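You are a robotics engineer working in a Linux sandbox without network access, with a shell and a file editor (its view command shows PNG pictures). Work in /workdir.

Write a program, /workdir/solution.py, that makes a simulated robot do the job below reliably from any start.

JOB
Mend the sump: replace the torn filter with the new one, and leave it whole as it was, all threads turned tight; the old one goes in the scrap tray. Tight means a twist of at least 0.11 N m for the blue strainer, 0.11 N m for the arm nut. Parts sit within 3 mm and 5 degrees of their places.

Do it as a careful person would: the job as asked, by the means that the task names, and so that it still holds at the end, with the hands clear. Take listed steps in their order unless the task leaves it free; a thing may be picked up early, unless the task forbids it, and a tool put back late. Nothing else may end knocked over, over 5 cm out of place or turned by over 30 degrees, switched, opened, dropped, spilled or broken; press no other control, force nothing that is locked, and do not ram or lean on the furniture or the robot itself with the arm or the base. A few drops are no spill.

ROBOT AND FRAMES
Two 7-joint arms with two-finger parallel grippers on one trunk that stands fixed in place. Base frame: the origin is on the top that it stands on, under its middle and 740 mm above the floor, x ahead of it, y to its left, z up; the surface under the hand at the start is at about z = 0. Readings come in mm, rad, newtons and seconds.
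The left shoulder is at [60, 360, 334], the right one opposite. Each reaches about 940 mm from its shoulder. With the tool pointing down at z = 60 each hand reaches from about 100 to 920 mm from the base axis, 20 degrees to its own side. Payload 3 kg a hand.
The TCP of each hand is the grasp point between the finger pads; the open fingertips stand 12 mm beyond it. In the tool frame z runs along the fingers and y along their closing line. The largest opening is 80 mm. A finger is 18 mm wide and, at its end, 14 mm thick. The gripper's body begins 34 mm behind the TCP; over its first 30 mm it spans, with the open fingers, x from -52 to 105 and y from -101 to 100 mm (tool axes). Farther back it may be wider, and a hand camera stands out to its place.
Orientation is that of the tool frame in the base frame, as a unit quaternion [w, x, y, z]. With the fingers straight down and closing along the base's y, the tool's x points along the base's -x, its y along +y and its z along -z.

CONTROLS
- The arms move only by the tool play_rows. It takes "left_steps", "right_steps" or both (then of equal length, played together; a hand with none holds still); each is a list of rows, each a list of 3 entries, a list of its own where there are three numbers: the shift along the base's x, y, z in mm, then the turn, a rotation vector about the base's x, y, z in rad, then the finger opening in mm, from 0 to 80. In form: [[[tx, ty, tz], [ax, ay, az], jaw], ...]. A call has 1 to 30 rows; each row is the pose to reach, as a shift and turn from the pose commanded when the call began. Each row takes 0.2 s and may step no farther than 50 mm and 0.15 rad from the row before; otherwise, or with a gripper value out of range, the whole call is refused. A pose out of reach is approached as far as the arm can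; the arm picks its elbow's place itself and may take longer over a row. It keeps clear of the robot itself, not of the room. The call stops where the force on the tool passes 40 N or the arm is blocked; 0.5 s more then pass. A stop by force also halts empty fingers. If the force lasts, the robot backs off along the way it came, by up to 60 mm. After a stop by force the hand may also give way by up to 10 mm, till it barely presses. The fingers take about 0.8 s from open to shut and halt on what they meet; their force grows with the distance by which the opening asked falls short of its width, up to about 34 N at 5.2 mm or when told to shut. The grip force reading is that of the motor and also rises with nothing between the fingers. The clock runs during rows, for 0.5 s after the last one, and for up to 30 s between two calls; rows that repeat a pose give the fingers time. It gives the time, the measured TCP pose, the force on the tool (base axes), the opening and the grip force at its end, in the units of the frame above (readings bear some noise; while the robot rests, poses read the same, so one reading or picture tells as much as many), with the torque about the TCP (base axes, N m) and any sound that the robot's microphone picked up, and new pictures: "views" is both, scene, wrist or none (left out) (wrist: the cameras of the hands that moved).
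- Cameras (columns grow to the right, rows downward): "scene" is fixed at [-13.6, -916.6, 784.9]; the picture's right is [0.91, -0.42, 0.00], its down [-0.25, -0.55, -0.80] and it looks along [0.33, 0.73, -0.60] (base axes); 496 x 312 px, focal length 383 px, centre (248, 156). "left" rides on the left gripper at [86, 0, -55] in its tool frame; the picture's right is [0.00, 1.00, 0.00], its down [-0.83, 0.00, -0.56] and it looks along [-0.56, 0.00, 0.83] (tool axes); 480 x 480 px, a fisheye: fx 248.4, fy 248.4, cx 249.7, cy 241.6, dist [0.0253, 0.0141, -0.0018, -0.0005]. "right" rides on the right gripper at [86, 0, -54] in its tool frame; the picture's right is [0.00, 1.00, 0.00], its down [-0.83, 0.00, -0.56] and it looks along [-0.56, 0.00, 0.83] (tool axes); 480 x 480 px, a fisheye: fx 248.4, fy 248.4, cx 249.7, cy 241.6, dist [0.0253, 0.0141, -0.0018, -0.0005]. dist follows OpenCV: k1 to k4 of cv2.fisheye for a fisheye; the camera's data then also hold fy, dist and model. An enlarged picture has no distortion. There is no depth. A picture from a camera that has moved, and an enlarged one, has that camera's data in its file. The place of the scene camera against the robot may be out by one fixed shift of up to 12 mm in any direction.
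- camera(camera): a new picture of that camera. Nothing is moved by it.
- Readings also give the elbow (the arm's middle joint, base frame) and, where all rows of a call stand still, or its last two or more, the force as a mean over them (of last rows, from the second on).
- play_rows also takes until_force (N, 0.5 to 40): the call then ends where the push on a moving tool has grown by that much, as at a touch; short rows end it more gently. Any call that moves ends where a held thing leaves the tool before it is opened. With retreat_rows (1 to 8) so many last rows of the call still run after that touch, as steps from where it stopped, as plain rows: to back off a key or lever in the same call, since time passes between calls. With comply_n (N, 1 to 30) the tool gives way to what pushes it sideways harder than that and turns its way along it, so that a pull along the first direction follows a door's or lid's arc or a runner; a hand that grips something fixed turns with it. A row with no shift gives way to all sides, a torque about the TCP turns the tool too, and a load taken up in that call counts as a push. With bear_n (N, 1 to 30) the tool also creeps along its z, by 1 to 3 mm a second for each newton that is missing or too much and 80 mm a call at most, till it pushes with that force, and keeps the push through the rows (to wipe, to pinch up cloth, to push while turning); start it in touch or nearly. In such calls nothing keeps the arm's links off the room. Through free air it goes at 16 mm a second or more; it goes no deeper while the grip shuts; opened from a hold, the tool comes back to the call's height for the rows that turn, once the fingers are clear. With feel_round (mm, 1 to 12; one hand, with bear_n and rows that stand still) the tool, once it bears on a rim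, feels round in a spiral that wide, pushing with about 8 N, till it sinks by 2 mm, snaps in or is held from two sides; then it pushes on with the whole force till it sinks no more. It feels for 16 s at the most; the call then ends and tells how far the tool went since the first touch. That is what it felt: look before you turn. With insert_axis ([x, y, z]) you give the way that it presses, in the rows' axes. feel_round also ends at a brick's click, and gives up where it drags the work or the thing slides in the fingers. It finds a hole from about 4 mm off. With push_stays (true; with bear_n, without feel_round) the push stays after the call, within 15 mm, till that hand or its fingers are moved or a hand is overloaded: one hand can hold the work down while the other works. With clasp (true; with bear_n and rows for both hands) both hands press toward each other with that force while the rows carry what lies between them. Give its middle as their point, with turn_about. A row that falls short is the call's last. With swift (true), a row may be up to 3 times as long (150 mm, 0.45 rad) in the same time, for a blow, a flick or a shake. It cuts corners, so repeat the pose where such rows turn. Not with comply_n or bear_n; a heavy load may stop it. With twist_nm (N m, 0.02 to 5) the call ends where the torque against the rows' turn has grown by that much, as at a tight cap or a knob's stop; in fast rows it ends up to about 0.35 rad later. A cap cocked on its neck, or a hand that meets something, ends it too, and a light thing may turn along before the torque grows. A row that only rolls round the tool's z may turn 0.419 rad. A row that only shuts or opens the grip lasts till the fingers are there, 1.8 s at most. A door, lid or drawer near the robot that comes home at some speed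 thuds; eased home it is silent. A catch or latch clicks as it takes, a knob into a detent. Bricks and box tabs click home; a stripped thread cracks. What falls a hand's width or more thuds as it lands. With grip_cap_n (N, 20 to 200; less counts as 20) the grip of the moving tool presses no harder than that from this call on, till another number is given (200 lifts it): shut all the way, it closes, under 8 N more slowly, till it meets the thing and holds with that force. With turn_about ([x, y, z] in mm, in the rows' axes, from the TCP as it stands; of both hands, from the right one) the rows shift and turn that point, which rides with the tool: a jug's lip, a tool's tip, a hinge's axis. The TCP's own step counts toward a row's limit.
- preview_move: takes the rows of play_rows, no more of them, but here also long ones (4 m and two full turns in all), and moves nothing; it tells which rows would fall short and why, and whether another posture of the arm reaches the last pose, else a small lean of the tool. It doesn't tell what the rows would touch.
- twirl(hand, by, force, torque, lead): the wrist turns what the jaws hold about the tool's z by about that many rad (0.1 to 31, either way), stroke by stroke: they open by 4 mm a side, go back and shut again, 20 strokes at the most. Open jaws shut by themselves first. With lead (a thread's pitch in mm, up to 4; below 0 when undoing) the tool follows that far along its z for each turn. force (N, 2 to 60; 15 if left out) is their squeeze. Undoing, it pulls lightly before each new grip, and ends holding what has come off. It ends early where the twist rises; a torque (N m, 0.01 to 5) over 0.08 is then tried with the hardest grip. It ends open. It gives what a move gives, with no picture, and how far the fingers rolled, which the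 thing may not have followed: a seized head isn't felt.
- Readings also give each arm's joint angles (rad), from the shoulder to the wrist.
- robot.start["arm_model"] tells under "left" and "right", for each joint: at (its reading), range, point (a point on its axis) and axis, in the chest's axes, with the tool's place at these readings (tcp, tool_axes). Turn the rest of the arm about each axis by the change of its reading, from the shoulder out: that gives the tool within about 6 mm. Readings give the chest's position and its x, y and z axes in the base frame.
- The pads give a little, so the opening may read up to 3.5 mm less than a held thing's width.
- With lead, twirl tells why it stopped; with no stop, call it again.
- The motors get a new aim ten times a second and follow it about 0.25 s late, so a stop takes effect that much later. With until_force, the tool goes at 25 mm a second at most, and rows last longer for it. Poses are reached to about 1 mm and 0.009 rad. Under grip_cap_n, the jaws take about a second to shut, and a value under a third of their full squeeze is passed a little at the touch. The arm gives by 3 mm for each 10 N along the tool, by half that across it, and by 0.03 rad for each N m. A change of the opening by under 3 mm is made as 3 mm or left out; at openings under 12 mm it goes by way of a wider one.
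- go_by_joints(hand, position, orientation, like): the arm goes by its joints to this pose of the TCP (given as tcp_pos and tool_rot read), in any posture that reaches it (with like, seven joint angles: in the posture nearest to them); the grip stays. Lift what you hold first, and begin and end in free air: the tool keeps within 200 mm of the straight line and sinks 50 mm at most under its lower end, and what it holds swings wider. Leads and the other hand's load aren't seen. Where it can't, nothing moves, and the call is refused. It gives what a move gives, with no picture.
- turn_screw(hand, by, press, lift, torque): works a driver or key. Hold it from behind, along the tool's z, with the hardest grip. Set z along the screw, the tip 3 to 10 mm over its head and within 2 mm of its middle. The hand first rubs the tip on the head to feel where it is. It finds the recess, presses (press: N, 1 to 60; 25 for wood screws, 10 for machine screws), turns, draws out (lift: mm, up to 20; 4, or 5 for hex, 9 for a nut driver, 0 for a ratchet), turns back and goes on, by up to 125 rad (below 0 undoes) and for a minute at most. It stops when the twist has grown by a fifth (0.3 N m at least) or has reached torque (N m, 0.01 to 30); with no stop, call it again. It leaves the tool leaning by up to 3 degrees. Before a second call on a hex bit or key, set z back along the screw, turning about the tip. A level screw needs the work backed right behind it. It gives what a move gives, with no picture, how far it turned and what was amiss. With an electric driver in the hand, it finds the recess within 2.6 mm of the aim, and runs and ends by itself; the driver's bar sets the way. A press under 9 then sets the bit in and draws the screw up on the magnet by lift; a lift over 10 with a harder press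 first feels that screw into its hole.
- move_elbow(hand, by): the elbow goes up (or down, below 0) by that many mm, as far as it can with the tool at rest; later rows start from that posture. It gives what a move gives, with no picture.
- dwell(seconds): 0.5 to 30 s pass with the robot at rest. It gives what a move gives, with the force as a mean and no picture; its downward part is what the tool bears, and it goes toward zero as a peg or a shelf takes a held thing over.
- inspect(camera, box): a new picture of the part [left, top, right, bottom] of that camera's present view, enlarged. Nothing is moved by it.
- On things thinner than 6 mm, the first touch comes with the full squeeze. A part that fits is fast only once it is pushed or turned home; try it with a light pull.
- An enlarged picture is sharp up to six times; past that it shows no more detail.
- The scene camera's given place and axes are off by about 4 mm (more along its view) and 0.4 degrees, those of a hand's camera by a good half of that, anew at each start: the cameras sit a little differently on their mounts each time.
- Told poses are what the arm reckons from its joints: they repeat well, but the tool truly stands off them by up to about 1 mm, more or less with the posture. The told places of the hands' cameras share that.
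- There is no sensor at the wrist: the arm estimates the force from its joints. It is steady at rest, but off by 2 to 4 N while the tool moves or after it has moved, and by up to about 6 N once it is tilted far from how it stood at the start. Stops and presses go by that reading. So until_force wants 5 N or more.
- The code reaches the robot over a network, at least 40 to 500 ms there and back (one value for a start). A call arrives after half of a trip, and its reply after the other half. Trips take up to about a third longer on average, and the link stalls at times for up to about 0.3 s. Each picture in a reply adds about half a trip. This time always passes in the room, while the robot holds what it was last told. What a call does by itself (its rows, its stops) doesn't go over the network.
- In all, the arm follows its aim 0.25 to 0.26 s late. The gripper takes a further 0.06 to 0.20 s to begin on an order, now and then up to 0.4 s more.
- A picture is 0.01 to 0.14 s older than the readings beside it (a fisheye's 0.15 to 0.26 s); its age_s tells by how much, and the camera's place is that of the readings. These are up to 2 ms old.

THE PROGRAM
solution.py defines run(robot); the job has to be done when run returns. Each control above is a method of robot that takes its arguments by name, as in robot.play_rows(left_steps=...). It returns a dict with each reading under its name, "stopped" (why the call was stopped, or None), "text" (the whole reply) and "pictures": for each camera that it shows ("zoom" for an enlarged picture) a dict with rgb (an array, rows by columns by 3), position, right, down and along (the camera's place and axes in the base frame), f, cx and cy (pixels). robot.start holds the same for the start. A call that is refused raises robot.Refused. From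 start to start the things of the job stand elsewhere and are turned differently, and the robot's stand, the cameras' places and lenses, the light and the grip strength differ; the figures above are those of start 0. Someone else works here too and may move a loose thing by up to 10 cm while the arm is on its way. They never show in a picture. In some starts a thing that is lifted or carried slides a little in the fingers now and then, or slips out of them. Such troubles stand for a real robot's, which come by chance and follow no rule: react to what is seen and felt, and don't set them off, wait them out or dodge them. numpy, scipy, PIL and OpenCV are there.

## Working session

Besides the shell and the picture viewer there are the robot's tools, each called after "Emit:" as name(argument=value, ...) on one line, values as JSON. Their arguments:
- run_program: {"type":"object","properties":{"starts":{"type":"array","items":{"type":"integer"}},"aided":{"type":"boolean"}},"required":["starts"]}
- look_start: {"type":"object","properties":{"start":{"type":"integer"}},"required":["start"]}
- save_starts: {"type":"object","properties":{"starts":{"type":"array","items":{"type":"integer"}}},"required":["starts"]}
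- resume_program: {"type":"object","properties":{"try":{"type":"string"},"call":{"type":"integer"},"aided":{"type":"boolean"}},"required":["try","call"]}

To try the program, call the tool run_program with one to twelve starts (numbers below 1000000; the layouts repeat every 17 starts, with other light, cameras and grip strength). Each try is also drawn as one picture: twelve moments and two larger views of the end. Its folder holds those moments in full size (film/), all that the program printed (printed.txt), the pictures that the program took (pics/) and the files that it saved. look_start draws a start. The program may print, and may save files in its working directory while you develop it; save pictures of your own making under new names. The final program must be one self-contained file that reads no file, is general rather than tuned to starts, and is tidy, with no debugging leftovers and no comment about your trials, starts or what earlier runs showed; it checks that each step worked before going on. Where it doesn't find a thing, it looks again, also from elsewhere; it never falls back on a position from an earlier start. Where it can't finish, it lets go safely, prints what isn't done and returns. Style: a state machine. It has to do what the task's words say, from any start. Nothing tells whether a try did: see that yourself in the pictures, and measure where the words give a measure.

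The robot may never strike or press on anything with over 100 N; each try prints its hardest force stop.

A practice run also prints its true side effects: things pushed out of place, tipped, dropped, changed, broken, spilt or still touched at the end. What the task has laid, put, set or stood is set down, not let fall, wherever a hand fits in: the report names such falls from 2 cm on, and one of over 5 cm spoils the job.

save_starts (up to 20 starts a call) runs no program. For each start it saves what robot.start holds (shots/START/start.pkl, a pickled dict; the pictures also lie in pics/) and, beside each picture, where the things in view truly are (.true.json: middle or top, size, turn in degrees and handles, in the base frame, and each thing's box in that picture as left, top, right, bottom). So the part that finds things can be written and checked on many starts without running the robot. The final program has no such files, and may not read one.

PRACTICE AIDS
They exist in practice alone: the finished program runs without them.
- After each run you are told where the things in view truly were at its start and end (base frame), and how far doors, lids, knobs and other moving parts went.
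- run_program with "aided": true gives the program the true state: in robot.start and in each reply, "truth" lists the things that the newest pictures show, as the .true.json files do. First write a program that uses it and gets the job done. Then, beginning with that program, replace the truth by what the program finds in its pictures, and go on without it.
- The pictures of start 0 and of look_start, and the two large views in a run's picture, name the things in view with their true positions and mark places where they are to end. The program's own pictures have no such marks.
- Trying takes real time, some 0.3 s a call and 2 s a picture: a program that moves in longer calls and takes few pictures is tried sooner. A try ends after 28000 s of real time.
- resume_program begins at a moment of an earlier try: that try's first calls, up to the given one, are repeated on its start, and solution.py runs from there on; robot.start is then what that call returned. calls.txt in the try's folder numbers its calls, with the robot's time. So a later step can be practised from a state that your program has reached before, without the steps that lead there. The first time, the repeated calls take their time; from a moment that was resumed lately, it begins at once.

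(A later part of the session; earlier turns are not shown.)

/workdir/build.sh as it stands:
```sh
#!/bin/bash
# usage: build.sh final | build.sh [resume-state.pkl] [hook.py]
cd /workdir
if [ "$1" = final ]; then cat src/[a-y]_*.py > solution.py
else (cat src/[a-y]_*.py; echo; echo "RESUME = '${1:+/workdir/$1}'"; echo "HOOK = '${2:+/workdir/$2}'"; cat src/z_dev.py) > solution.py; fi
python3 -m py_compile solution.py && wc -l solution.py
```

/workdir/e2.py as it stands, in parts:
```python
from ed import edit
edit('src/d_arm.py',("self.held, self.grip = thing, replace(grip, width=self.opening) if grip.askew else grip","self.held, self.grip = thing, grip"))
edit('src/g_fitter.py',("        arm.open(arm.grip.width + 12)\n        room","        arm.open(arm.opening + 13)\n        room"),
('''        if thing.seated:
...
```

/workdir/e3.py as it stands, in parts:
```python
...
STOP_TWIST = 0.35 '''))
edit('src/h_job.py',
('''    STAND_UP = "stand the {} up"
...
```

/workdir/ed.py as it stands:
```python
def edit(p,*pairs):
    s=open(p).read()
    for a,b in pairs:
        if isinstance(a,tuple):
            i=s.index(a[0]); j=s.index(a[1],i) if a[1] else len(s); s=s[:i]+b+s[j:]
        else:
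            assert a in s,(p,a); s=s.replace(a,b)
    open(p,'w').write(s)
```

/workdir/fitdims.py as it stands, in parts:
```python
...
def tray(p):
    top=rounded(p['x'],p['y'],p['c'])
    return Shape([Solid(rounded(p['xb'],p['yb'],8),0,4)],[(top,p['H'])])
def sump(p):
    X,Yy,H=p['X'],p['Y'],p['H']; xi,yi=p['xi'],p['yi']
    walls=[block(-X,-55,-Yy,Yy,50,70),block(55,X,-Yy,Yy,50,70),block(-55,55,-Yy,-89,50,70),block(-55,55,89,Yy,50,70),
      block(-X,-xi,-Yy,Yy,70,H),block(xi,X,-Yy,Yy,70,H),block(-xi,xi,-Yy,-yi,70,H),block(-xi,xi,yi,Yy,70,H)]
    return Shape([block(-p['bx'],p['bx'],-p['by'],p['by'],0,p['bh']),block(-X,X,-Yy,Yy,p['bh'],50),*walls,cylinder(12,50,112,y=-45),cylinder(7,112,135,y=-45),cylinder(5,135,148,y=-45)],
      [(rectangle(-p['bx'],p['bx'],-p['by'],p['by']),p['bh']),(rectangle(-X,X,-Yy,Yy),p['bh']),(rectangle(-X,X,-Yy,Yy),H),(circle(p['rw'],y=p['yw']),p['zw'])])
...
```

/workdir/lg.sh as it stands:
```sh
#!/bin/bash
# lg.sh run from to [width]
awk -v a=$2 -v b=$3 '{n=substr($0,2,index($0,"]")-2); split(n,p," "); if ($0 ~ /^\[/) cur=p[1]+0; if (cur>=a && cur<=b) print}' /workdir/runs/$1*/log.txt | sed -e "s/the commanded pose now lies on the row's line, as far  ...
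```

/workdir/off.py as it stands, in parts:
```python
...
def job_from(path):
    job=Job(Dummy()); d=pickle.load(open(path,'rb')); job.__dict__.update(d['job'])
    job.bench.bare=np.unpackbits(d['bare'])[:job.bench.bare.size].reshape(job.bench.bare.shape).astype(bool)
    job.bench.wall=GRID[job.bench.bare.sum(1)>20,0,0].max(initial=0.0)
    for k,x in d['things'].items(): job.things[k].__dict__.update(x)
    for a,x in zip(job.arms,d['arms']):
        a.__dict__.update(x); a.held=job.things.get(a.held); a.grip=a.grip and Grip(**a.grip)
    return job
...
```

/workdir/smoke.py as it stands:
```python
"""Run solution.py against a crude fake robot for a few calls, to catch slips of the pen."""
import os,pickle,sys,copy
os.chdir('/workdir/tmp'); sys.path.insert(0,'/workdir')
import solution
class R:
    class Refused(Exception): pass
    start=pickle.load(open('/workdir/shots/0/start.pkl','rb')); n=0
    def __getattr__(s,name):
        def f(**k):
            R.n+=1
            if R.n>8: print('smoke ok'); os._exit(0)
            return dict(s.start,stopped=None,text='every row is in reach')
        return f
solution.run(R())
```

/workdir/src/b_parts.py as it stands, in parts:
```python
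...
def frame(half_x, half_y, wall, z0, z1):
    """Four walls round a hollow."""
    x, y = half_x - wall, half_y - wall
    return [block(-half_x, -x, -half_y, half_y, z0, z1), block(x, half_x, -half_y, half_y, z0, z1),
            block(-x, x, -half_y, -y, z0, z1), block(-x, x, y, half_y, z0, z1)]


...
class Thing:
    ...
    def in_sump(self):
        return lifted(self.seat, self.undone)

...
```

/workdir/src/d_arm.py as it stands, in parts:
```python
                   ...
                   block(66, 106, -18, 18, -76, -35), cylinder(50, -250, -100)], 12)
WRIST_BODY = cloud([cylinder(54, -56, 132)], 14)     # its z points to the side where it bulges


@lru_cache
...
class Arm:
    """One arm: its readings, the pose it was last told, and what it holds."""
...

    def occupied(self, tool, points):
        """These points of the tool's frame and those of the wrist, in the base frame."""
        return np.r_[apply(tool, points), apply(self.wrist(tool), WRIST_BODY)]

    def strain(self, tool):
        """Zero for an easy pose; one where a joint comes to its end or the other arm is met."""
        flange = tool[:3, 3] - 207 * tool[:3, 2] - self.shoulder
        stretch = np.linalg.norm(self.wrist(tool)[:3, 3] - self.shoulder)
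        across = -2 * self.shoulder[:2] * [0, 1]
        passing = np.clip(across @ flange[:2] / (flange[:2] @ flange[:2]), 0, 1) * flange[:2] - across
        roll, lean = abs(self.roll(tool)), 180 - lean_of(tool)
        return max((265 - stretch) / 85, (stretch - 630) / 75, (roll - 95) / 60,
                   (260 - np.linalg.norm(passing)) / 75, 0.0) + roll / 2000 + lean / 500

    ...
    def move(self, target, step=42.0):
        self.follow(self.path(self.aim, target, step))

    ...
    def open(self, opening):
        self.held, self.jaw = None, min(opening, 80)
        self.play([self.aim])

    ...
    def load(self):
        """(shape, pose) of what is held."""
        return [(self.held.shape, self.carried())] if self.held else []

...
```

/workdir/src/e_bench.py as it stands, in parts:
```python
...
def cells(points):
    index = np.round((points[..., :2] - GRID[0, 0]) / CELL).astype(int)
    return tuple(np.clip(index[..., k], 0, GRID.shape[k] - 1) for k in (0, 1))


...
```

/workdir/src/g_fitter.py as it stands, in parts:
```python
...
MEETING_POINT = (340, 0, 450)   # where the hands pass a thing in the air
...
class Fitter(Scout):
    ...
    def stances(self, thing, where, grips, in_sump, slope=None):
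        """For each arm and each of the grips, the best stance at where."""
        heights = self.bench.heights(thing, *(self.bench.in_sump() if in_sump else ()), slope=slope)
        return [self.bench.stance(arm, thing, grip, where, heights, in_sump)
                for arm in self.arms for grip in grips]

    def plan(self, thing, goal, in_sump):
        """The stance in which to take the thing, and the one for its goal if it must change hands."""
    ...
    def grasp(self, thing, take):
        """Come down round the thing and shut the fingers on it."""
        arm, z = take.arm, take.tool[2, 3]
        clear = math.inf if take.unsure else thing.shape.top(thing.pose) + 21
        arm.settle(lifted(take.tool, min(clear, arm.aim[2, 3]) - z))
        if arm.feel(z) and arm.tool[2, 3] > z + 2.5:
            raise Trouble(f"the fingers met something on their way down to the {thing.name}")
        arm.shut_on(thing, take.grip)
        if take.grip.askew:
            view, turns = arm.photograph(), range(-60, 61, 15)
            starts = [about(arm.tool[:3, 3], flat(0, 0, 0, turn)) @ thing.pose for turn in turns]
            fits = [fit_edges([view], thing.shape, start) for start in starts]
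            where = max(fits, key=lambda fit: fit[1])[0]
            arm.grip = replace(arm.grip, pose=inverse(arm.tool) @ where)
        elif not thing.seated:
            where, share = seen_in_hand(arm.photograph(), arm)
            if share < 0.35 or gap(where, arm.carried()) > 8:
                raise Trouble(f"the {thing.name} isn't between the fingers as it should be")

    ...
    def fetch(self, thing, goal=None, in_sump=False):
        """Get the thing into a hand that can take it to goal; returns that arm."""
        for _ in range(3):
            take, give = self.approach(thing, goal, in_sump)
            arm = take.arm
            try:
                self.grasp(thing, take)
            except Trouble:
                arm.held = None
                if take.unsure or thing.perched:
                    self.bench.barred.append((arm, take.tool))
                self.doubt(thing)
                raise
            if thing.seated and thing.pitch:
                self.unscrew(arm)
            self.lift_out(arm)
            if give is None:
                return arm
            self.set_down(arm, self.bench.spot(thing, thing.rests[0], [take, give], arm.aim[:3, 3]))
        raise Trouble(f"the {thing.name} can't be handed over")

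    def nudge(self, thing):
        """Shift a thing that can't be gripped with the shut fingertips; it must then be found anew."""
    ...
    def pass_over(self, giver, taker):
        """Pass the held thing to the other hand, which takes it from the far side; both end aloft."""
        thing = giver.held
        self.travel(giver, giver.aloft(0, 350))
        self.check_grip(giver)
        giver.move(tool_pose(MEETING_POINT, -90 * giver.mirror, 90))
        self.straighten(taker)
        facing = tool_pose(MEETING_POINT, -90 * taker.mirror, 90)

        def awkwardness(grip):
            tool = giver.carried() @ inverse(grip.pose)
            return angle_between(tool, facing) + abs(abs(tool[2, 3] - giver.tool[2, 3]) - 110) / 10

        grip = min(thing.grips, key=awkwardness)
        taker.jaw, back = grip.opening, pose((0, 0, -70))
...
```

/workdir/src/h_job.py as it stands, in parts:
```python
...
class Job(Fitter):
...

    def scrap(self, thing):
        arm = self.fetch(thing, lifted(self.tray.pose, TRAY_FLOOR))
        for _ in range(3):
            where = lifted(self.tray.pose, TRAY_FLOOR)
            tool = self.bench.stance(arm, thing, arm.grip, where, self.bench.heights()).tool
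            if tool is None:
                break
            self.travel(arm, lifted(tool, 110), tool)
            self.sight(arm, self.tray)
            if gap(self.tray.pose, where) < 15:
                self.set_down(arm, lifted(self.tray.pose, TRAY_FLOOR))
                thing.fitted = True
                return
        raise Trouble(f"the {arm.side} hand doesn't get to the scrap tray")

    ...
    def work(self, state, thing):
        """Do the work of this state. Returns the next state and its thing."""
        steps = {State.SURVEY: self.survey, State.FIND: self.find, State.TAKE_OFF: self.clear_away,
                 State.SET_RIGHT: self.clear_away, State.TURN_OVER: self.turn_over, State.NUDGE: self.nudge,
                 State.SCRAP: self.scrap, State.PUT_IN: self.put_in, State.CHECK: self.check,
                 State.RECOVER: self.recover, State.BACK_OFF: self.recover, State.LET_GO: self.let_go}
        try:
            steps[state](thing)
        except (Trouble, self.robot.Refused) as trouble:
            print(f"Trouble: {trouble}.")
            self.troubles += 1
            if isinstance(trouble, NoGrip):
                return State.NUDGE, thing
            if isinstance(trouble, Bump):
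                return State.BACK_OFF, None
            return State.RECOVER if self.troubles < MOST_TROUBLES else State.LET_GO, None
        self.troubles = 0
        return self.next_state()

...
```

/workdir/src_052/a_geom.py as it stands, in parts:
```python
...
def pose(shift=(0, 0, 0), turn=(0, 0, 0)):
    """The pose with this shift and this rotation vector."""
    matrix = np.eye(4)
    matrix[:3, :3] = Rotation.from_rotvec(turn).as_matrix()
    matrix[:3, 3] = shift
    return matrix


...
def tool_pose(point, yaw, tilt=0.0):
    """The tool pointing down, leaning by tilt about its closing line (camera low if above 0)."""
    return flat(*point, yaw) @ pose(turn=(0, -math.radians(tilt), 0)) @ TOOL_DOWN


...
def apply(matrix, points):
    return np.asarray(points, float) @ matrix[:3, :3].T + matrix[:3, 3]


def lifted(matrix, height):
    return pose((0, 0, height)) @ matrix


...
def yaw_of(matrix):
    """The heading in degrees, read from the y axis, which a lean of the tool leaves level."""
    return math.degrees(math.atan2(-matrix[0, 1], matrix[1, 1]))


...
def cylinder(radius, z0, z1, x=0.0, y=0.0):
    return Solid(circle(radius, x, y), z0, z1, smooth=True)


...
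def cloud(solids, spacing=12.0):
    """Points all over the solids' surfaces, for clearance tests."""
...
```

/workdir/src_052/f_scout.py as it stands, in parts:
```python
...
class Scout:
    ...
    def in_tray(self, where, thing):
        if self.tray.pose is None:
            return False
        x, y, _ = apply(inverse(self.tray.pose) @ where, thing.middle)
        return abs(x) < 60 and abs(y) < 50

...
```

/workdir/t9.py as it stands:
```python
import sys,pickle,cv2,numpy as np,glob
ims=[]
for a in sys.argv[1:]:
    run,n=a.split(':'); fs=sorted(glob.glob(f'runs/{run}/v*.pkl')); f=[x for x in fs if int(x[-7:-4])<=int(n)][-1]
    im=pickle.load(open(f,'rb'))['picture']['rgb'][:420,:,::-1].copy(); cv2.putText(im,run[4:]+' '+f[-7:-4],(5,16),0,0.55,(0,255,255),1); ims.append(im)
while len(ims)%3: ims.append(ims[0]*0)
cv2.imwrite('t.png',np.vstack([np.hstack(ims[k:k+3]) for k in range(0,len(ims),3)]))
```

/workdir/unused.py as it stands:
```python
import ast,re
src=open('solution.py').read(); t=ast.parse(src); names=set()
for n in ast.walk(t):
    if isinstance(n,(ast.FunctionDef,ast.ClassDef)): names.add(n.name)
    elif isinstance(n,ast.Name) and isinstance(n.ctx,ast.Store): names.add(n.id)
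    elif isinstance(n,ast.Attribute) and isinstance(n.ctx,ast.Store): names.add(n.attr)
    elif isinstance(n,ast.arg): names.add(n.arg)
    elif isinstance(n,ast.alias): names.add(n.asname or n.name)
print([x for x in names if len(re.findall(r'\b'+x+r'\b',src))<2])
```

```bash
cd /workdir && cp -r src src_057 && cat > e1.py <<'E'
from ed import edit
edit('src/d_arm.py',
("""WRIST_BODY = cloud([cylinder(54, -56, 132)], 14)     # its z points to the side where it bulges
""","""WRIST_BODY = cloud([cylinder(54, -56, 132)], 14)     # its z points to the side where it bulges
UPPER_ARM, FOREARM = 327.0, 393.0
"""),
(("    def occupied(self","    def strain(self"),
'''    def forearm(self, wrist):
        """Points under the lower half of the forearm, with the wrist at this point and the elbow up."""
        stretch = np.linalg.norm(self.shoulder - wrist)
        back = (self.shoulder - wrist) / stretch
        aside = np.array([back[1], -back[0], 0]) / np.linalg.norm(back[:2])
        cosine = np.clip((stretch ** 2 + FOREARM ** 2 - UPPER_ARM ** 2) / (2 * stretch * FOREARM), -1, 1)
        along = cosine * back + math.sqrt(1 - cosine ** 2) * np.cross(aside, back)
        under = np.array([(length, side, depth) for length in (80, 120, 160, 200)
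                          for side, depth in ((-50, 15), (0, 50), (50, 15))])
        return wrist + under @ [along, aside, np.cross(along, aside)]

    def occupied(self, tool, points):
        """These points of the tool's frame and those of the wrist and forearm, in the base frame."""
        wrist = self.wrist(tool)
        return np.r_[apply(tool, points), apply(wrist, WRIST_BODY), self.forearm(wrist[:3, 3])]

'''))
edit('src/g_fitter.py',
("""        heights = self.bench.heights(thing, *(self.bench.in_sump() if in_sump else ()), slope=slope)
""","""        without = self.bench.in_sump() if in_sump else ()
        heights = self.bench.heights(thing, *without, margin=0 if slope else 4, slope=slope)
"""),
("                if take.unsure or thing.perched:\n","                if not thing.seated:\n"))
edit('src/h_job.py',
("""    def scrap(self, thing):""",'''    def loosen(self, thing):
        """Nudge a thing that no hand fits round; scrap that has fallen into the tray may stay there."""
        if thing is self.parts[0] and not thing.perched and self.in_tray(thing.pose, thing):
            thing.fitted = True
        else:
            self.nudge(thing)

    def scrap(self, thing):'''),
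("State.NUDGE: self.nudge,","State.NUDGE: self.loosen,"))
E
python3 e1.py; cat > cmp3.py <<'E'
from off import *
import collections
job=job_from('/workdir/runs/057_start103/state594.pkl')
a=job.arms[1]; T=tool_pose((551,-210,30),-154.7,25); w=a.wrist(T)[:3,3]; f=a.forearm(w); print(np.round(w)); print(np.round(f[1::3]), job.bench.heights()[cells(f)])
real=Arm.forearm; n=collections.Counter(); seen=set()
for p in sorted(glob.glob('/workdir/runs/05[027]_*/state*.pkl')):
    d=pickle.load(open(p,'rb'))
    if d['state'] not in('TAKE_OFF','PUT_IN','SCRAP') or (p.split('/')[3],d['state'],d['thing']) in seen: continue
    seen.add((p.split('/')[3],d['state'],d['thing']))
    job=job_from(p); th=job.things[d['thing']]
    goal={'TAKE_OFF':None,'PUT_IN':job.sump.pose@th.seat,'SCRAP':lifted(job.tray.pose,4)}[d['state']]
    res=[]
    for fa in (lambda s,w: w[None],real):
        Arm.forearm=fa
        try: t,g=job.plan(th,goal,d['state']=='PUT_IN'); res.append((t.arm.side,tuple(np.round(t.tool[:3,3])),round(yaw_of(t.tool)),round(t.cost,2),t.unsure,g is not None))
        except Trouble as e: res.append(str(e))
    n[res[0]==res[1]]+=1
    if res[0]!=res[1]: print(p[14:],d['state'],d['thing'],*res,sep=' | ')
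print(n)
E
timeout 550 python3 cmp3.py 2>&1 | sed 's/np.float64//g' | cut -c1-230; ./lg.sh 057_start115 404 411 260 | cut -c1-260 | tail -6
```

```text
[ 570. -109.  230.]
[[502. -47. 211.]
 [475. -21. 225.]
 [447.   4. 239.]
 [420.  29. 253.]] [  0.       285.       285.        11.200035   0.       285.
  72.00003   11.200035   0.        72.00003   11.200035   0.      ]
057_start116/state193.pkl | TAKE_OFF | steel screen | ('right', ((320.0), (-253.0), (88.0)), 90, (0.61), False, False) | no hand can get at the steel screen
057_start116/state369.pkl | PUT_IN | steel screen | ('right', ((530.0), (-413.0), (18.0)), 75, 0.04, False, False) | no hand can get at the place for the steel screen
Counter({True: 291, False: 2})
[408 834.9] play r 18 (340.1 0.5 450.4 y89.9 l89.9) F [-0.6,-3.5,-0.6] Tz -0.17 o 33.9 J [2.0,-1.4,-1.2,2.9,0.2,-0.2,-1.4] 
[409 837.6] swing l 0 (479.9 360.8 449.8 y-0.0 l0.3) F [1.3,1.7,-0.3] Tz 0.08 o 60.1 J [0.0,-0.4,-0.0,2.2,0.0,1.4,-0.0] 
[410 841.5] play l 18 (296.5 122.2 451.1 y-78.7 l78.9) F [0.8,2.7,-2.8] Tz -0.22 o 30.9 J [0.3,-1.2,0.1,3.0,1.6,1.0,-1.7] ['left hand out of reach,approached as far as the arm can: row 15 (row 15: joint 4 at its end (1 is at the shoulder); short by 11.0 mm and
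[410 841.5] PRINT Trouble: the left arm out of reach.
[410 841.5] STATE RECOVER 
[410 841.5] spot [steel screen:None,(-0.0 0.0 20.0 y-0.0 l180.0),[<right None inf>],[340. 0. 450.],[[370. 30. 0.]],[]] -> (590.0 -330.0 20.0 y-0.0 l180.0) 0.3s
```

```bash
cd /workdir && cat > e1.py <<'E'
from ed import edit
edit('src/d_arm.py',
('''        """Points under the lower half of the forearm, with the wrist at this point and the elbow up."""
''','''        """Points under the forearm that are lower than the shoulder, with the wrist here and the elbow up."""
'''),
("""        return wrist + under @ [along, aside, np.cross(along, aside)]
""","""        points = wrist + under @ [along, aside, np.cross(along, aside)]
        return points[points[:, 2] < self.shoulder[2] - 20]
"""))
E
python3 e1.py; sed -i 's/; print(np.round(w)).*//' cmp3.py; timeout 550 python3 cmp3.py 2>&1 | sed 's/np.float64//g' | cut -c1-230; ./lg.sh 057_start115 396 409 260 | grep "plan\|believed\|seen_in" | cut -c1-200; ./lg.sh 057_start115 441 480 260 | grep "plan\|believed\|PRINT\|pass_over r\|pass_over l" | cut -c1-200
```

```text
Counter({True: 293})
[403 821.4] photo grasp<fetch<turn_over steel screen believed (651.9 -327.3 19.4 y14.2 l169.4) TRUE [652.0,-330.0,10.0] y-76.0 t170 [-17.0,38.0]
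[403 821.4] seen_in_hand [(651.9 -326.8 19.5 y14.3 l169.4),0.83]
[407 829.3] photo check_grip<pass_over<turn_over steel screen believed (410.0 -282.7 450.6 y0.0 l179.8) TRUE [409.0,-283.0,441.0] y-90.0 t180 [431.0,452.0]
[407 829.3] seen_in_hand [(410.2 -282.2 451.1 y0.1 l179.8),0.84]
[441 905.6] PRINT Trouble: the left arm out of reach.
[447 919.7] photo check_grip<set_down<put_aside steel screen believed (590.1 -330.6 92.6 y-0.1 l179.7) TRUE [588.0,-332.0,84.0] y-90.0 t180 [73.0,94.0]
[455 934.6] plan [steel screen:(588.9 -330.8 20.0 y0.1 l179.7),None,False] -> [<right (589.1 -408.8 19.4 y0.1 l0.3) 3.92>,None] 0.0s
[465 948.8] photo grasp<fetch<turn_over steel screen believed (589.0 -330.9 19.7 y-0.1 l179.7) TRUE [588.0,-331.0,11.0] y-90.0 t180 [0.0,21.0]
[469 956.6] photo check_grip<pass_over<turn_over steel screen believed (410.1 -281.9 450.2 y-0.1 l179.6) TRUE [410.0,-282.0,441.0] y-90.0 t180 [430.0,452.0]
[472 967.7] PRINT Trouble: the left arm out of reach.
[478 982.6] photo check_grip<set_down<put_aside steel screen believed (590.0 -330.4 92.0 y-0.1 l179.7) TRUE [590.0,-331.0,82.0] y-90.0 t180 [72.0,93.0]
```

```bash
cd /workdir && cat > e1.py <<'E'
from ed import edit
edit('src/g_fitter.py',
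("""        giver.move(tool_pose(MEETING_POINT, -90 * giver.mirror, 90))
""","""        offered = tool_pose(MEETING_POINT, -90 * giver.mirror, 90)
        offered[0, 3] += max(MEETING_POINT[0] - (offered @ giver.grip.pose)[0, 3], 0)   # within both reaches
        giver.move(offered)
"""))
E
python3 e1.py; ./build.sh && python3 -u smoke.py | tail -2
```

```text
2283 solution.py
smoke ok
```

Emit:
run_program(starts=[124,125,126,127,128,129,130,131,132,133,134,135], aided=true)

```text
start 124: the program ran to its end; ended at 923 s after 516 calls; force stops 0; side effects: none; picture: runs/058_start124/film.png
truly, at the start (base frame, mm): filter middle [416.0, -254.0, 29.0], turned 156.0 degrees; steel screen middle [320.0, -50.0, 81.0], turned -90.0 degrees; spray arm middle [320.0, -95.0, 123.0], turned -90.0 degrees; blue strainer middle [320.0, -10.0, 72.0], turned -90.0 degrees; arm nut middle [320.0, -95.0, 146.0], turned -90.0 degrees; scrap tray top [298.0, -420.0, 4.0], turned -121.0 degrees; sump leaflet middle [585.0, 210.0, 133.0], turned -88.0 degrees
truly, at the end (base frame, mm): steel screen middle [321.0, -50.0, 81.0], turned -90.0 degrees; spray arm middle [320.0, -95.0, 123.0], turned -90.0 degrees; blue strainer middle [320.0, -10.0, 72.0], turned -81.0 degrees; arm nut middle [320.0, -95.0, 146.0], turned 12.0 degrees; torn filter middle [299.0, -421.0, 33.0], turned -179.0 degrees; scrap tray top [298.0, -420.0, 4.0], turned -121.0 degrees; sump leaflet middle [585.0, 210.0, 133.0], turned -88.0 degrees
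@375 PUT_IN blue strainer: The blue strainer is tight: it bore 0.59 N m.
@498 PUT_IN arm nut: The arm nut is tight: it bore 0.70 N m.
@516 CHECK : The sump is mended.

start 125: the program ran to its end; ended at 965 s after 552 calls; force stops 0; side effects: none; picture: runs/058_start125/film.png
truly, at the start (base frame, mm): filter middle [254.0, -283.0, 29.0], turned -134.0 degrees; steel screen middle [320.0, -50.0, 81.0], turned -90.0 degrees; spray arm middle [320.0, -95.0, 123.0], turned -90.0 degrees; blue strainer middle [320.0, -10.0, 72.0], turned -90.0 degrees; arm nut middle [320.0, -95.0, 146.0], turned -90.0 degrees; scrap tray top [407.0, -386.0, 4.0], turned -61.0 degrees; sump leaflet middle [526.0, 269.0, 133.0], turned -91.0 degrees; scrap tray middle [407.0, -386.0, 14.0], turned -61.0 degrees
truly, at the end (base frame, mm): steel screen middle [320.0, -50.0, 81.0], turned -90.0 degrees; spray arm middle [321.0, -95.0, 123.0], turned -90.0 degrees; blue strainer middle [320.0, -10.0, 72.0], turned -7.0 degrees; arm nut middle [320.0, -95.0, 146.0], turned 12.0 degrees; torn filter middle [411.0, -386.0, 33.0], turned -124.0 degrees; scrap tray top [407.0, -386.0, 4.0], turned -61.0 degrees; sump leaflet middle [526.0, 269.0, 133.0], turned -91.0 degrees; scrap tray middle [407.0, -386.0, 14.0], turned -61.0 degrees
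@377 PUT_IN blue strainer: The blue strainer is tight: it bore 0.59 N m.
@530 PUT_IN arm nut: The arm nut is tight: it bore 0.35 N m.
@552 CHECK : The sump is mended.

start 126: the program ran to its end; ended at 985 s after 520 calls; force stops 0; side effects: none; picture: runs/058_start126/film.png
truly, at the start (base frame, mm): filter middle [235.0, -485.0, 29.0], turned 67.0 degrees; steel screen middle [370.0, -200.0, 81.0], turned -90.0 degrees; spray arm middle [370.0, -245.0, 123.0], turned -90.0 degrees; blue strainer middle [370.0, -160.0, 72.0], turned -90.0 degrees; arm nut middle [370.0, -245.0, 146.0], turned -90.0 degrees; scrap tray top [479.0, -492.0, 4.0], turned -106.0 degrees; sump leaflet middle [577.0, 149.0, 133.0], turned -72.0 degrees; scrap tray middle [479.0, -492.0, 14.0], turned -106.0 degrees
truly, at the end (base frame, mm): steel screen middle [370.0, -201.0, 81.0], turned -90.0 degrees; spray arm middle [370.0, -246.0, 123.0], turned -90.0 degrees; blue strainer middle [370.0, -160.0, 72.0], turned -97.0 degrees; arm nut middle [370.0, -245.0, 146.0], turned 6.0 degrees; torn filter middle [483.0, -493.0, 33.0], turned -34.0 degrees; scrap tray top [479.0, -492.0, 4.0], turned -106.0 degrees; sump leaflet middle [577.0, 149.0, 133.0], turned -72.0 degrees
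@383 PUT_IN blue strainer: The blue strainer is tight: it bore 0.54 N m.
@498 PUT_IN arm nut: The arm nut is tight: it bore 0.43 N m.
@520 CHECK : The sump is mended.

start 127: the program ran to its end; ended at 999 s after 506 calls; force stops 0; side effects: none; picture: runs/058_start127/film.png
truly, at the start (base frame, mm): filter middle [266.0, -239.0, 29.0], turned 58.0 degrees; steel screen middle [320.0, -50.0, 81.0], turned -90.0 degrees; spray arm middle [320.0, -95.0, 123.0], turned -90.0 degrees; blue strainer middle [320.0, -10.0, 72.0], turned -90.0 degrees; arm nut middle [320.0, -95.0, 146.0], turned -90.0 degrees; scrap tray top [404.0, -423.0, 4.0], turned -67.0 degrees; scrap tray middle [404.0, -423.0, 14.0], turned -67.0 degrees; sump leaflet middle [536.0, 243.0, 133.0], turned -92.0 degrees
truly, at the end (base frame, mm): steel screen middle [320.0, -50.0, 81.0], turned -90.0 degrees; spray arm middle [321.0, -94.0, 123.0], turned -90.0 degrees; blue strainer middle [320.0, -10.0, 72.0], turned -96.0 degrees; arm nut middle [320.0, -95.0, 146.0], turned -70.0 degrees; torn filter middle [407.0, -423.0, 33.0], turned -130.0 degrees; scrap tray top [404.0, -423.0, 4.0], turned -67.0 degrees; sump leaflet middle [536.0, 243.0, 133.0], turned -92.0 degrees
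@370 PUT_IN blue strainer: The blue strainer is tight: it bore 0.48 N m.
@488 PUT_IN arm nut: The arm nut is tight: it bore 0.51 N m.
@506 CHECK : The sump is mended.

start 128: the program ran to its end; ended at 998 s after 536 calls; force stops 0; side effects: none; picture: runs/058_start128/film.png
truly, at the start (base frame, mm): filter middle [307.0, -406.0, 29.0], turned 92.0 degrees; steel screen middle [320.0, -50.0, 81.0], turned -90.0 degrees; spray arm middle [320.0, -95.0, 123.0], turned -90.0 degrees; blue strainer middle [320.0, -10.0, 72.0], turned -90.0 degrees; arm nut middle [320.0, -95.0, 146.0], turned -90.0 degrees; scrap tray top [478.0, -289.0, 4.0], turned -94.0 degrees; sump leaflet middle [550.0, 148.0, 133.0], turned -84.0 degrees; scrap tray middle [478.0, -289.0, 14.0], turned -94.0 degrees
truly, at the end (base frame, mm): steel screen middle [320.0, -51.0, 81.0], turned -90.0 degrees; spray arm middle [320.0, -95.0, 123.0], turned -90.0 degrees; blue strainer middle [320.0, -10.0, 72.0], turned -96.0 degrees; arm nut middle [320.0, -95.0, 146.0], turned 5.0 degrees; torn filter middle [478.0, -290.0, 33.0], turned 22.0 degrees; scrap tray top [478.0, -289.0, 4.0], turned -94.0 degrees; sump leaflet middle [550.0, 148.0, 133.0], turned -84.0 degrees; scrap tray middle [478.0, -289.0, 14.0], turned -94.0 degrees
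@392 PUT_IN blue strainer: The blue strainer is tight: it bore 0.26 N m.
@514 PUT_IN arm nut: The arm nut is tight: it bore 0.50 N m.
@536 CHECK : The sump is mended.

start 129: the program ran to its end; ended at 1007 s after 586 calls; force stops 0; side effects: none; picture: runs/058_start129/film.png
truly, at the start (base frame, mm): filter middle [418.0, -462.0, 29.0], turned 138.0 degrees; steel screen middle [370.0, -100.0, 81.0], turned -90.0 degrees; spray arm middle [370.0, -145.0, 123.0], turned -90.0 degrees; blue strainer middle [370.0, -60.0, 72.0], turned -90.0 degrees; arm nut middle [370.0, -145.0, 146.0], turned -90.0 degrees; scrap tray top [346.0, -325.0, 4.0], turned 63.0 degrees; sump leaflet middle [609.0, 208.0, 133.0], turned -92.0 degrees; scrap tray middle [346.0, -325.0, 14.0], turned 63.0 degrees
truly, at the end (base frame, mm): steel screen middle [370.0, -100.0, 81.0], turned -90.0 degrees; spray arm middle [370.0, -144.0, 123.0], turned -90.0 degrees; blue strainer middle [370.0, -60.0, 72.0], turned -96.0 degrees; arm nut middle [370.0, -145.0, 146.0], turned 10.0 degrees; torn filter middle [348.0, -325.0, 33.0], turned -112.0 degrees; scrap tray top [346.0, -325.0, 4.0], turned 63.0 degrees; sump leaflet middle [609.0, 208.0, 133.0], turned -92.0 degrees
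@287 PUT_IN filter: Trouble: the filter slipped in the left hand.
@315 SET_RIGHT filter: Trouble: the filter has slid in the fingers.
@447 PUT_IN blue strainer: The blue strainer is tight: it bore 0.53 N m.
@568 PUT_IN arm nut: The arm nut is tight: it bore 0.50 N m.
@586 CHECK : The sump is mended.

start 130: the program ran to its end; ended at 1105 s after 518 calls; force stops 0; side effects: none; picture: runs/058_start130/film.png
truly, at the start (base frame, mm): filter middle [80.0, -187.0, 29.0], turned -116.0 degrees; steel screen middle [320.0, -50.0, 81.0], turned -90.0 degrees; spray arm middle [320.0, -95.0, 123.0], turned -90.0 degrees; blue strainer middle [320.0, -10.0, 72.0], turned -90.0 degrees; arm nut middle [320.0, -95.0, 146.0], turned -90.0 degrees; scrap tray top [391.0, -289.0, 4.0], turned 62.0 degrees; sump leaflet middle [513.0, 285.0, 133.0], turned -86.0 degrees; scrap tray middle [391.0, -289.0, 14.0], turned 62.0 degrees
truly, at the end (base frame, mm): steel screen middle [320.0, -51.0, 81.0], turned -90.0 degrees; spray arm middle [320.0, -94.0, 123.0], turned -90.0 degrees; blue strainer middle [320.0, -10.0, 72.0], turned -7.0 degrees; arm nut middle [320.0, -95.0, 146.0], turned -3.0 degrees; torn filter middle [393.0, -290.0, 33.0], turned -108.0 degrees; scrap tray top [391.0, -289.0, 4.0], turned 62.0 degrees; sump leaflet middle [513.0, 285.0, 133.0], turned -86.0 degrees
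@374 PUT_IN blue strainer: The blue strainer is tight: it bore 0.56 N m.
@496 PUT_IN arm nut: The arm nut is tight: it bore 0.72 N m.
@518 CHECK : The sump is mended.

start 131: the program ran to its end; ended at 950 s after 526 calls; force stops 0; side effects: none; picture: runs/058_start131/film.png
truly, at the start (base frame, mm): filter middle [136.0, -113.0, 29.0], turned 167.0 degrees; steel screen middle [320.0, -50.0, 81.0], turned -90.0 degrees; spray arm middle [320.0, -95.0, 123.0], turned -90.0 degrees; blue strainer middle [320.0, -10.0, 72.0], turned -90.0 degrees; arm nut middle [320.0, -95.0, 146.0], turned -90.0 degrees; scrap tray top [256.0, -371.0, 4.0], turned -87.0 degrees; sump leaflet middle [548.0, 231.0, 133.0], turned -86.0 degrees
truly, at the end (base frame, mm): steel screen middle [320.0, -50.0, 81.0], turned -90.0 degrees; spray arm middle [320.0, -94.0, 123.0], turned -90.0 degrees; blue strainer middle [320.0, -10.0, 72.0], turned -96.0 degrees; arm nut middle [320.0, -95.0, 146.0], turned 13.0 degrees; torn filter middle [255.0, -374.0, 33.0], turned -105.0 degrees; scrap tray top [256.0, -371.0, 4.0], turned -87.0 degrees; sump leaflet middle [548.0, 231.0, 133.0], turned -86.0 degrees
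@390 PUT_IN blue strainer: The blue strainer is tight: it bore 0.43 N m.
@508 PUT_IN arm nut: The arm nut is tight: it bore 0.70 N m.
@526 CHECK : The sump is mended.

start 132: the program ran to its end; ended at 1029 s after 565 calls; force stops 0; side effects: none; picture: runs/058_start132/film.png
truly, at the start (base frame, mm): filter middle [192.0, -229.0, 29.0], turned 29.0 degrees; steel screen middle [370.0, -200.0, 81.0], turned -90.0 degrees; spray arm middle [370.0, -245.0, 123.0], turned -90.0 degrees; blue strainer middle [370.0, -160.0, 72.0], turned -90.0 degrees; arm nut middle [370.0, -245.0, 146.0], turned -90.0 degrees; scrap tray top [302.0, -497.0, 4.0], turned 158.0 degrees; sump leaflet middle [602.0, 72.0, 133.0], turned -98.0 degrees; scrap tray middle [302.0, -497.0, 14.0], turned 158.0 degrees
truly, at the end (base frame, mm): steel screen middle [370.0, -200.0, 81.0], turned -90.0 degrees; spray arm middle [370.0, -246.0, 123.0], turned -90.0 degrees; blue strainer middle [370.0, -160.0, 72.0], turned -7.0 degrees; arm nut middle [370.0, -245.0, 146.0], turned 4.0 degrees; torn filter middle [303.0, -495.0, 33.0], turned -11.0 degrees; scrap tray top [302.0, -497.0, 4.0], turned 158.0 degrees
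@249 SCRAP torn filter: Trouble: the torn filter isn't where it was.
@418 PUT_IN blue strainer: The blue strainer is tight: it bore 0.66 N m.
@543 PUT_IN arm nut: The arm nut is tight: it bore 0.44 N m.
@565 CHECK : The sump is mended.

start 133: the program ran to its end; ended at 887 s after 529 calls; force stops 0; side effects: none; picture: runs/058_start133/film.png
truly, at the start (base frame, mm): filter middle [316.0, -443.0, 29.0], turned 9.0 degrees; steel screen middle [320.0, -250.0, 81.0], turned -90.0 degrees; spray arm middle [320.0, -295.0, 123.0], turned -90.0 degrees; blue strainer middle [320.0, -210.0, 72.0], turned -90.0 degrees; arm nut middle [320.0, -295.0, 146.0], turned -90.0 degrees; scrap tray top [176.0, -617.0, 4.0], turned 42.0 degrees; sump leaflet middle [579.0, -5.0, 133.0], turned -89.0 degrees; scrap tray middle [176.0, -617.0, 14.0], turned 42.0 degrees
truly, at the end (base frame, mm): steel screen middle [320.0, -251.0, 81.0], turned -90.0 degrees; spray arm middle [319.0, -296.0, 123.0], turned -90.0 degrees; blue strainer middle [320.0, -210.0, 72.0], turned -96.0 degrees; arm nut middle [320.0, -295.0, 146.0], turned -3.0 degrees; torn filter middle [175.0, -615.0, 33.0], turned 110.0 degrees; scrap tray top [176.0, -617.0, 4.0], turned 42.0 degrees
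@383 PUT_IN blue strainer: The blue strainer is tight: it bore 0.45 N m.
@503 PUT_IN arm nut: The arm nut is tight: it bore 0.54 N m.
@529 CHECK : The sump is mended.

start 134: the program ran to its end; ended at 1065 s after 610 calls; force stops 0; side effects: none; picture: runs/058_start134/film.png
truly, at the start (base frame, mm): filter middle [164.0, -166.0, 29.0], turned -148.0 degrees; steel screen middle [370.0, -50.0, 81.0], turned -90.0 degrees; spray arm middle [370.0, -95.0, 123.0], turned -90.0 degrees; blue strainer middle [370.0, -10.0, 72.0], turned -90.0 degrees; arm nut middle [370.0, -95.0, 146.0], turned -90.0 degrees; scrap tray top [348.0, -432.0, 4.0], turned -93.0 degrees; sump leaflet middle [595.0, 90.0, 133.0], turned -86.0 degrees; scrap tray middle [348.0, -432.0, 14.0], turned -93.0 degrees
truly, at the end (base frame, mm): steel screen middle [370.0, -50.0, 81.0], turned -90.0 degrees; spray arm middle [370.0, -94.0, 123.0], turned 90.0 degrees; blue strainer middle [370.0, -10.0, 72.0], turned -96.0 degrees; arm nut middle [370.0, -95.0, 146.0], turned 95.0 degrees; torn filter middle [349.0, -432.0, 33.0], turned -151.0 degrees; scrap tray top [348.0, -432.0, 4.0], turned -93.0 degrees
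@289 PUT_IN filter: Trouble: the filter slipped in the left hand.
@393 PUT_IN blue strainer: The blue strainer is tight: it bore 0.40 N m.
@416 PUT_IN spray arm: Trouble: the spray arm slipped in the right hand.
@425 TURN_OVER spray arm: Trouble: no hand can get at the spray arm.
@588 PUT_IN arm nut: The arm nut is tight: it bore 0.52 N m.
@610 CHECK : The sump is mended.

start 135: the program ran to its end; ended at 1090 s after 583 calls; force stops 0; side effects: none; picture: runs/058_start135/film.png
truly, at the start (base frame, mm): filter middle [145.0, -252.0, 29.0], turned 92.0 degrees; steel screen middle [320.0, -50.0, 81.0], turned -90.0 degrees; spray arm middle [320.0, -95.0, 123.0], turned -90.0 degrees; blue strainer middle [320.0, -10.0, 72.0], turned -90.0 degrees; arm nut middle [320.0, -95.0, 146.0], turned -90.0 degrees; scrap tray top [468.0, -386.0, 4.0], turned -58.0 degrees; sump leaflet middle [550.0, 134.0, 133.0], turned -81.0 degrees; scrap tray middle [468.0, -386.0, 14.0], turned -58.0 degrees
truly, at the end (base frame, mm): steel screen middle [321.0, -50.0, 81.0], turned -90.0 degrees; spray arm middle [320.0, -94.0, 123.0], turned -90.0 degrees; blue strainer middle [320.0, -10.0, 72.0], turned -7.0 degrees; arm nut middle [320.0, -95.0, 146.0], turned 6.0 degrees; torn filter middle [469.0, -386.0, 33.0], turned -7.0 degrees; scrap tray top [468.0, -386.0, 4.0], turned -58.0 degrees; sump leaflet middle [550.0, 134.0, 133.0], turned -81.0 degrees; scrap tray middle [468.0, -386.0, 14.0], turned -58.0 degrees
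@299 PUT_IN filter: Trouble: there is no clear way for the left hand.
@436 PUT_IN blue strainer: The blue strainer is tight: it bore 0.43 N m.
@561 PUT_IN arm nut: The arm nut is tight: it bore 0.42 N m.
@583 CHECK : The sump is mended.
```

```bash
cd /workdir; ./lg.sh 058_start132 232 260 200 | sed 's/ J \[[^]]*\]//' | grep "STATE\|PRINT\|believed\|locate\|plan\|examine \|set_down \|spot" | cut -c1-200 | tail -14; ./lg.sh 058_start135 285 304 200 | sed 's/ J \[[^]]*\]//' | grep "STATE\|PRINT\|preview\|plan\|spot" | cut -c1-210 | awk '!/preview/ || c++<1'; python3 t9.py 058_start132:249
```

```text
[239 426.0] locate [[.],torn filter:(370.6 10.5 0.0 y137.7 l0.0),[370.8 9.7 0. ],160,[]] -> True 0.9s TRUE [370.0,11.0,29.0] y-100.0 t0 [0.0,57.0]
[239 426.0] set_down [left,(370.0 10.0 0.0 y-0.0 l0.0)] -> None 1.6s
[239 426.0] plan [torn filter:(370.6 10.5 0.0 y137.7 l0.0),(306.8 -500.9 4.0 y157.3 l0.0),False] -> [<right (370.6 10.5 50.0 y95.0 l20.0) 0.34>,None] 0.1s
[246 444.5] locate [[.],torn filter:(370.1 10.4 0.0 y-117.8 l0.0),[370.6 10.5 0. ],160,[]] -> True 0.5s TRUE [370.0,11.0,29.0] y-100.0 t0 [0.0,57.0]
[249 447.4] locate [[.],torn filter:(370.1 10.4 0.0 y-117.8 l0.0),[370.1 10.4 0. ],130,[]] -> False 0.1s TRUE [446.0,76.0,29.0] y-93.0 t0 [0.0,57.0]
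[249 447.4] locate [[.],torn filter:(370.1 10.4 0.0 y-117.8 l0.0),[370.1 10.4 0. ],160,[]] -> False 0.5s TRUE [446.0,76.0,29.0] y-93.0 t0 [0.0,57.0]
[249 447.4] PRINT Trouble: the torn filter isn't where it was.
[249 447.4] STATE RECOVER 
[251 452.5] STATE FIND torn filter
[254 455.0] locate [[.],torn filter:(445.5 74.9 0.0 y26.2 l0.0),[370.1 10.4 0. ],250,[]] -> True 0.7s TRUE [446.0,76.0,29.0] y-93.0 t0 [0.0,57.0]
[260 466.5] locate [[.,.,.],torn filter:(445.5 75.3 0.0 y107.8 l0.0),[370.1 10.4 0. ],200] -> True 1.9s TRUE [446.0,76.0,29.0] y-93.0 t0 [0.0,57.0]
[260 466.5] examine [torn filter:(445.5 75.3 0.0 y107.8 l0.0),(370.1 10.4 0.0 y-117.8 l0.0)] -> True 3.3s TRUE [446.0,76.0,29.0] y-93.0 t0 [0.0,57.0]
[260 466.5] STATE SCRAP torn filter
[260 466.5] plan [torn filter:(445.5 75.3 0.0 y107.8 l0.0),(306.8 -500.9 4.0 y157.3 l0.0),False] -> [<right (445.5 75.3 50.0 y3.5 l35.0) 0.42>,None] 0.2s
[294 537.0] spot [filter:None,(0.0 0.0 0.0 y-0.0 l0.0),[<left (144.2 -251.5 50.0 y-127.0 l35.0) 0.41>,<left (319.5 -9.6 64.0 y-90.1 l0.0) 0.00>],[ 144.2 -251.5 62. ]] -> (350.0 190.0 0.0 y-0.0 l0.0) 3
[295 537.0] preview_move ['left hand would fall short: row 14,15,16 (row 14: joint 5,6 at its end (1 is at the shoulder); short by 32.0 mm and 0.244 rad; another posture of the arm reaches the last po
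[299 537.0] PRINT Trouble: there is no clear way for the left hand.
[299 537.0] STATE RECOVER 
[300 544.3] spot [filter:None,(-0.0 0.0 0.0 y-0.0 l0.0),[<left None inf>],[ 144.2 -251.5 87. ],[[350. 170. 0.]],[]] -> (170.0 130.0 0.0 y-0.0 l0.0) 0.2s
```

View /workdir/t.png

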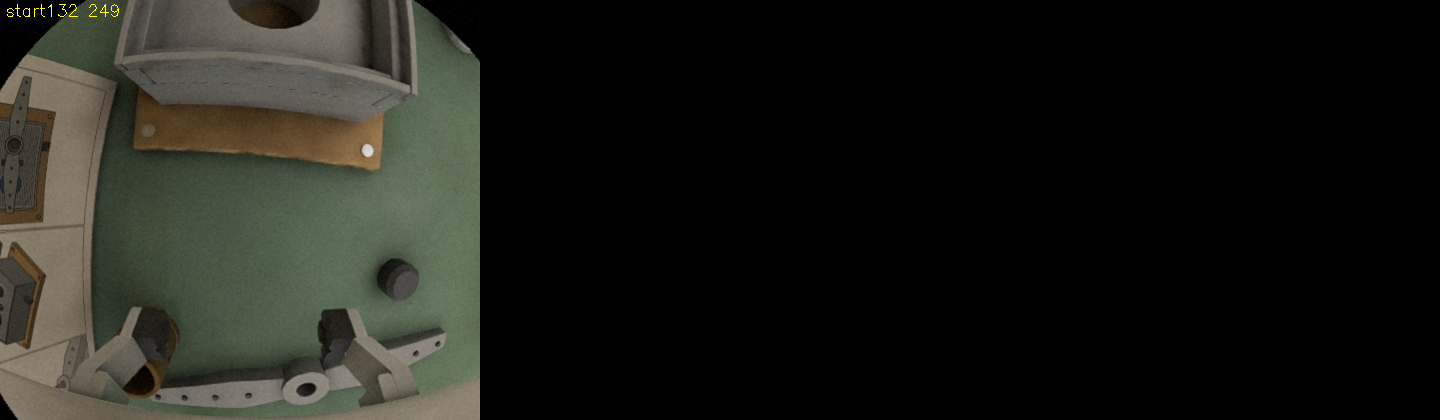

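```bash
cd /workdir && ./build.sh final && wc -l solution.py && awk 'length>110{print FILENAME": "FNR": "length}' solution.py; python3 unused.py; timeout 500 python3 -u smoke.py | tail -15
```

```text
2168 solution.py
2168 solution.py
['__post_init__']
smoke ok
```

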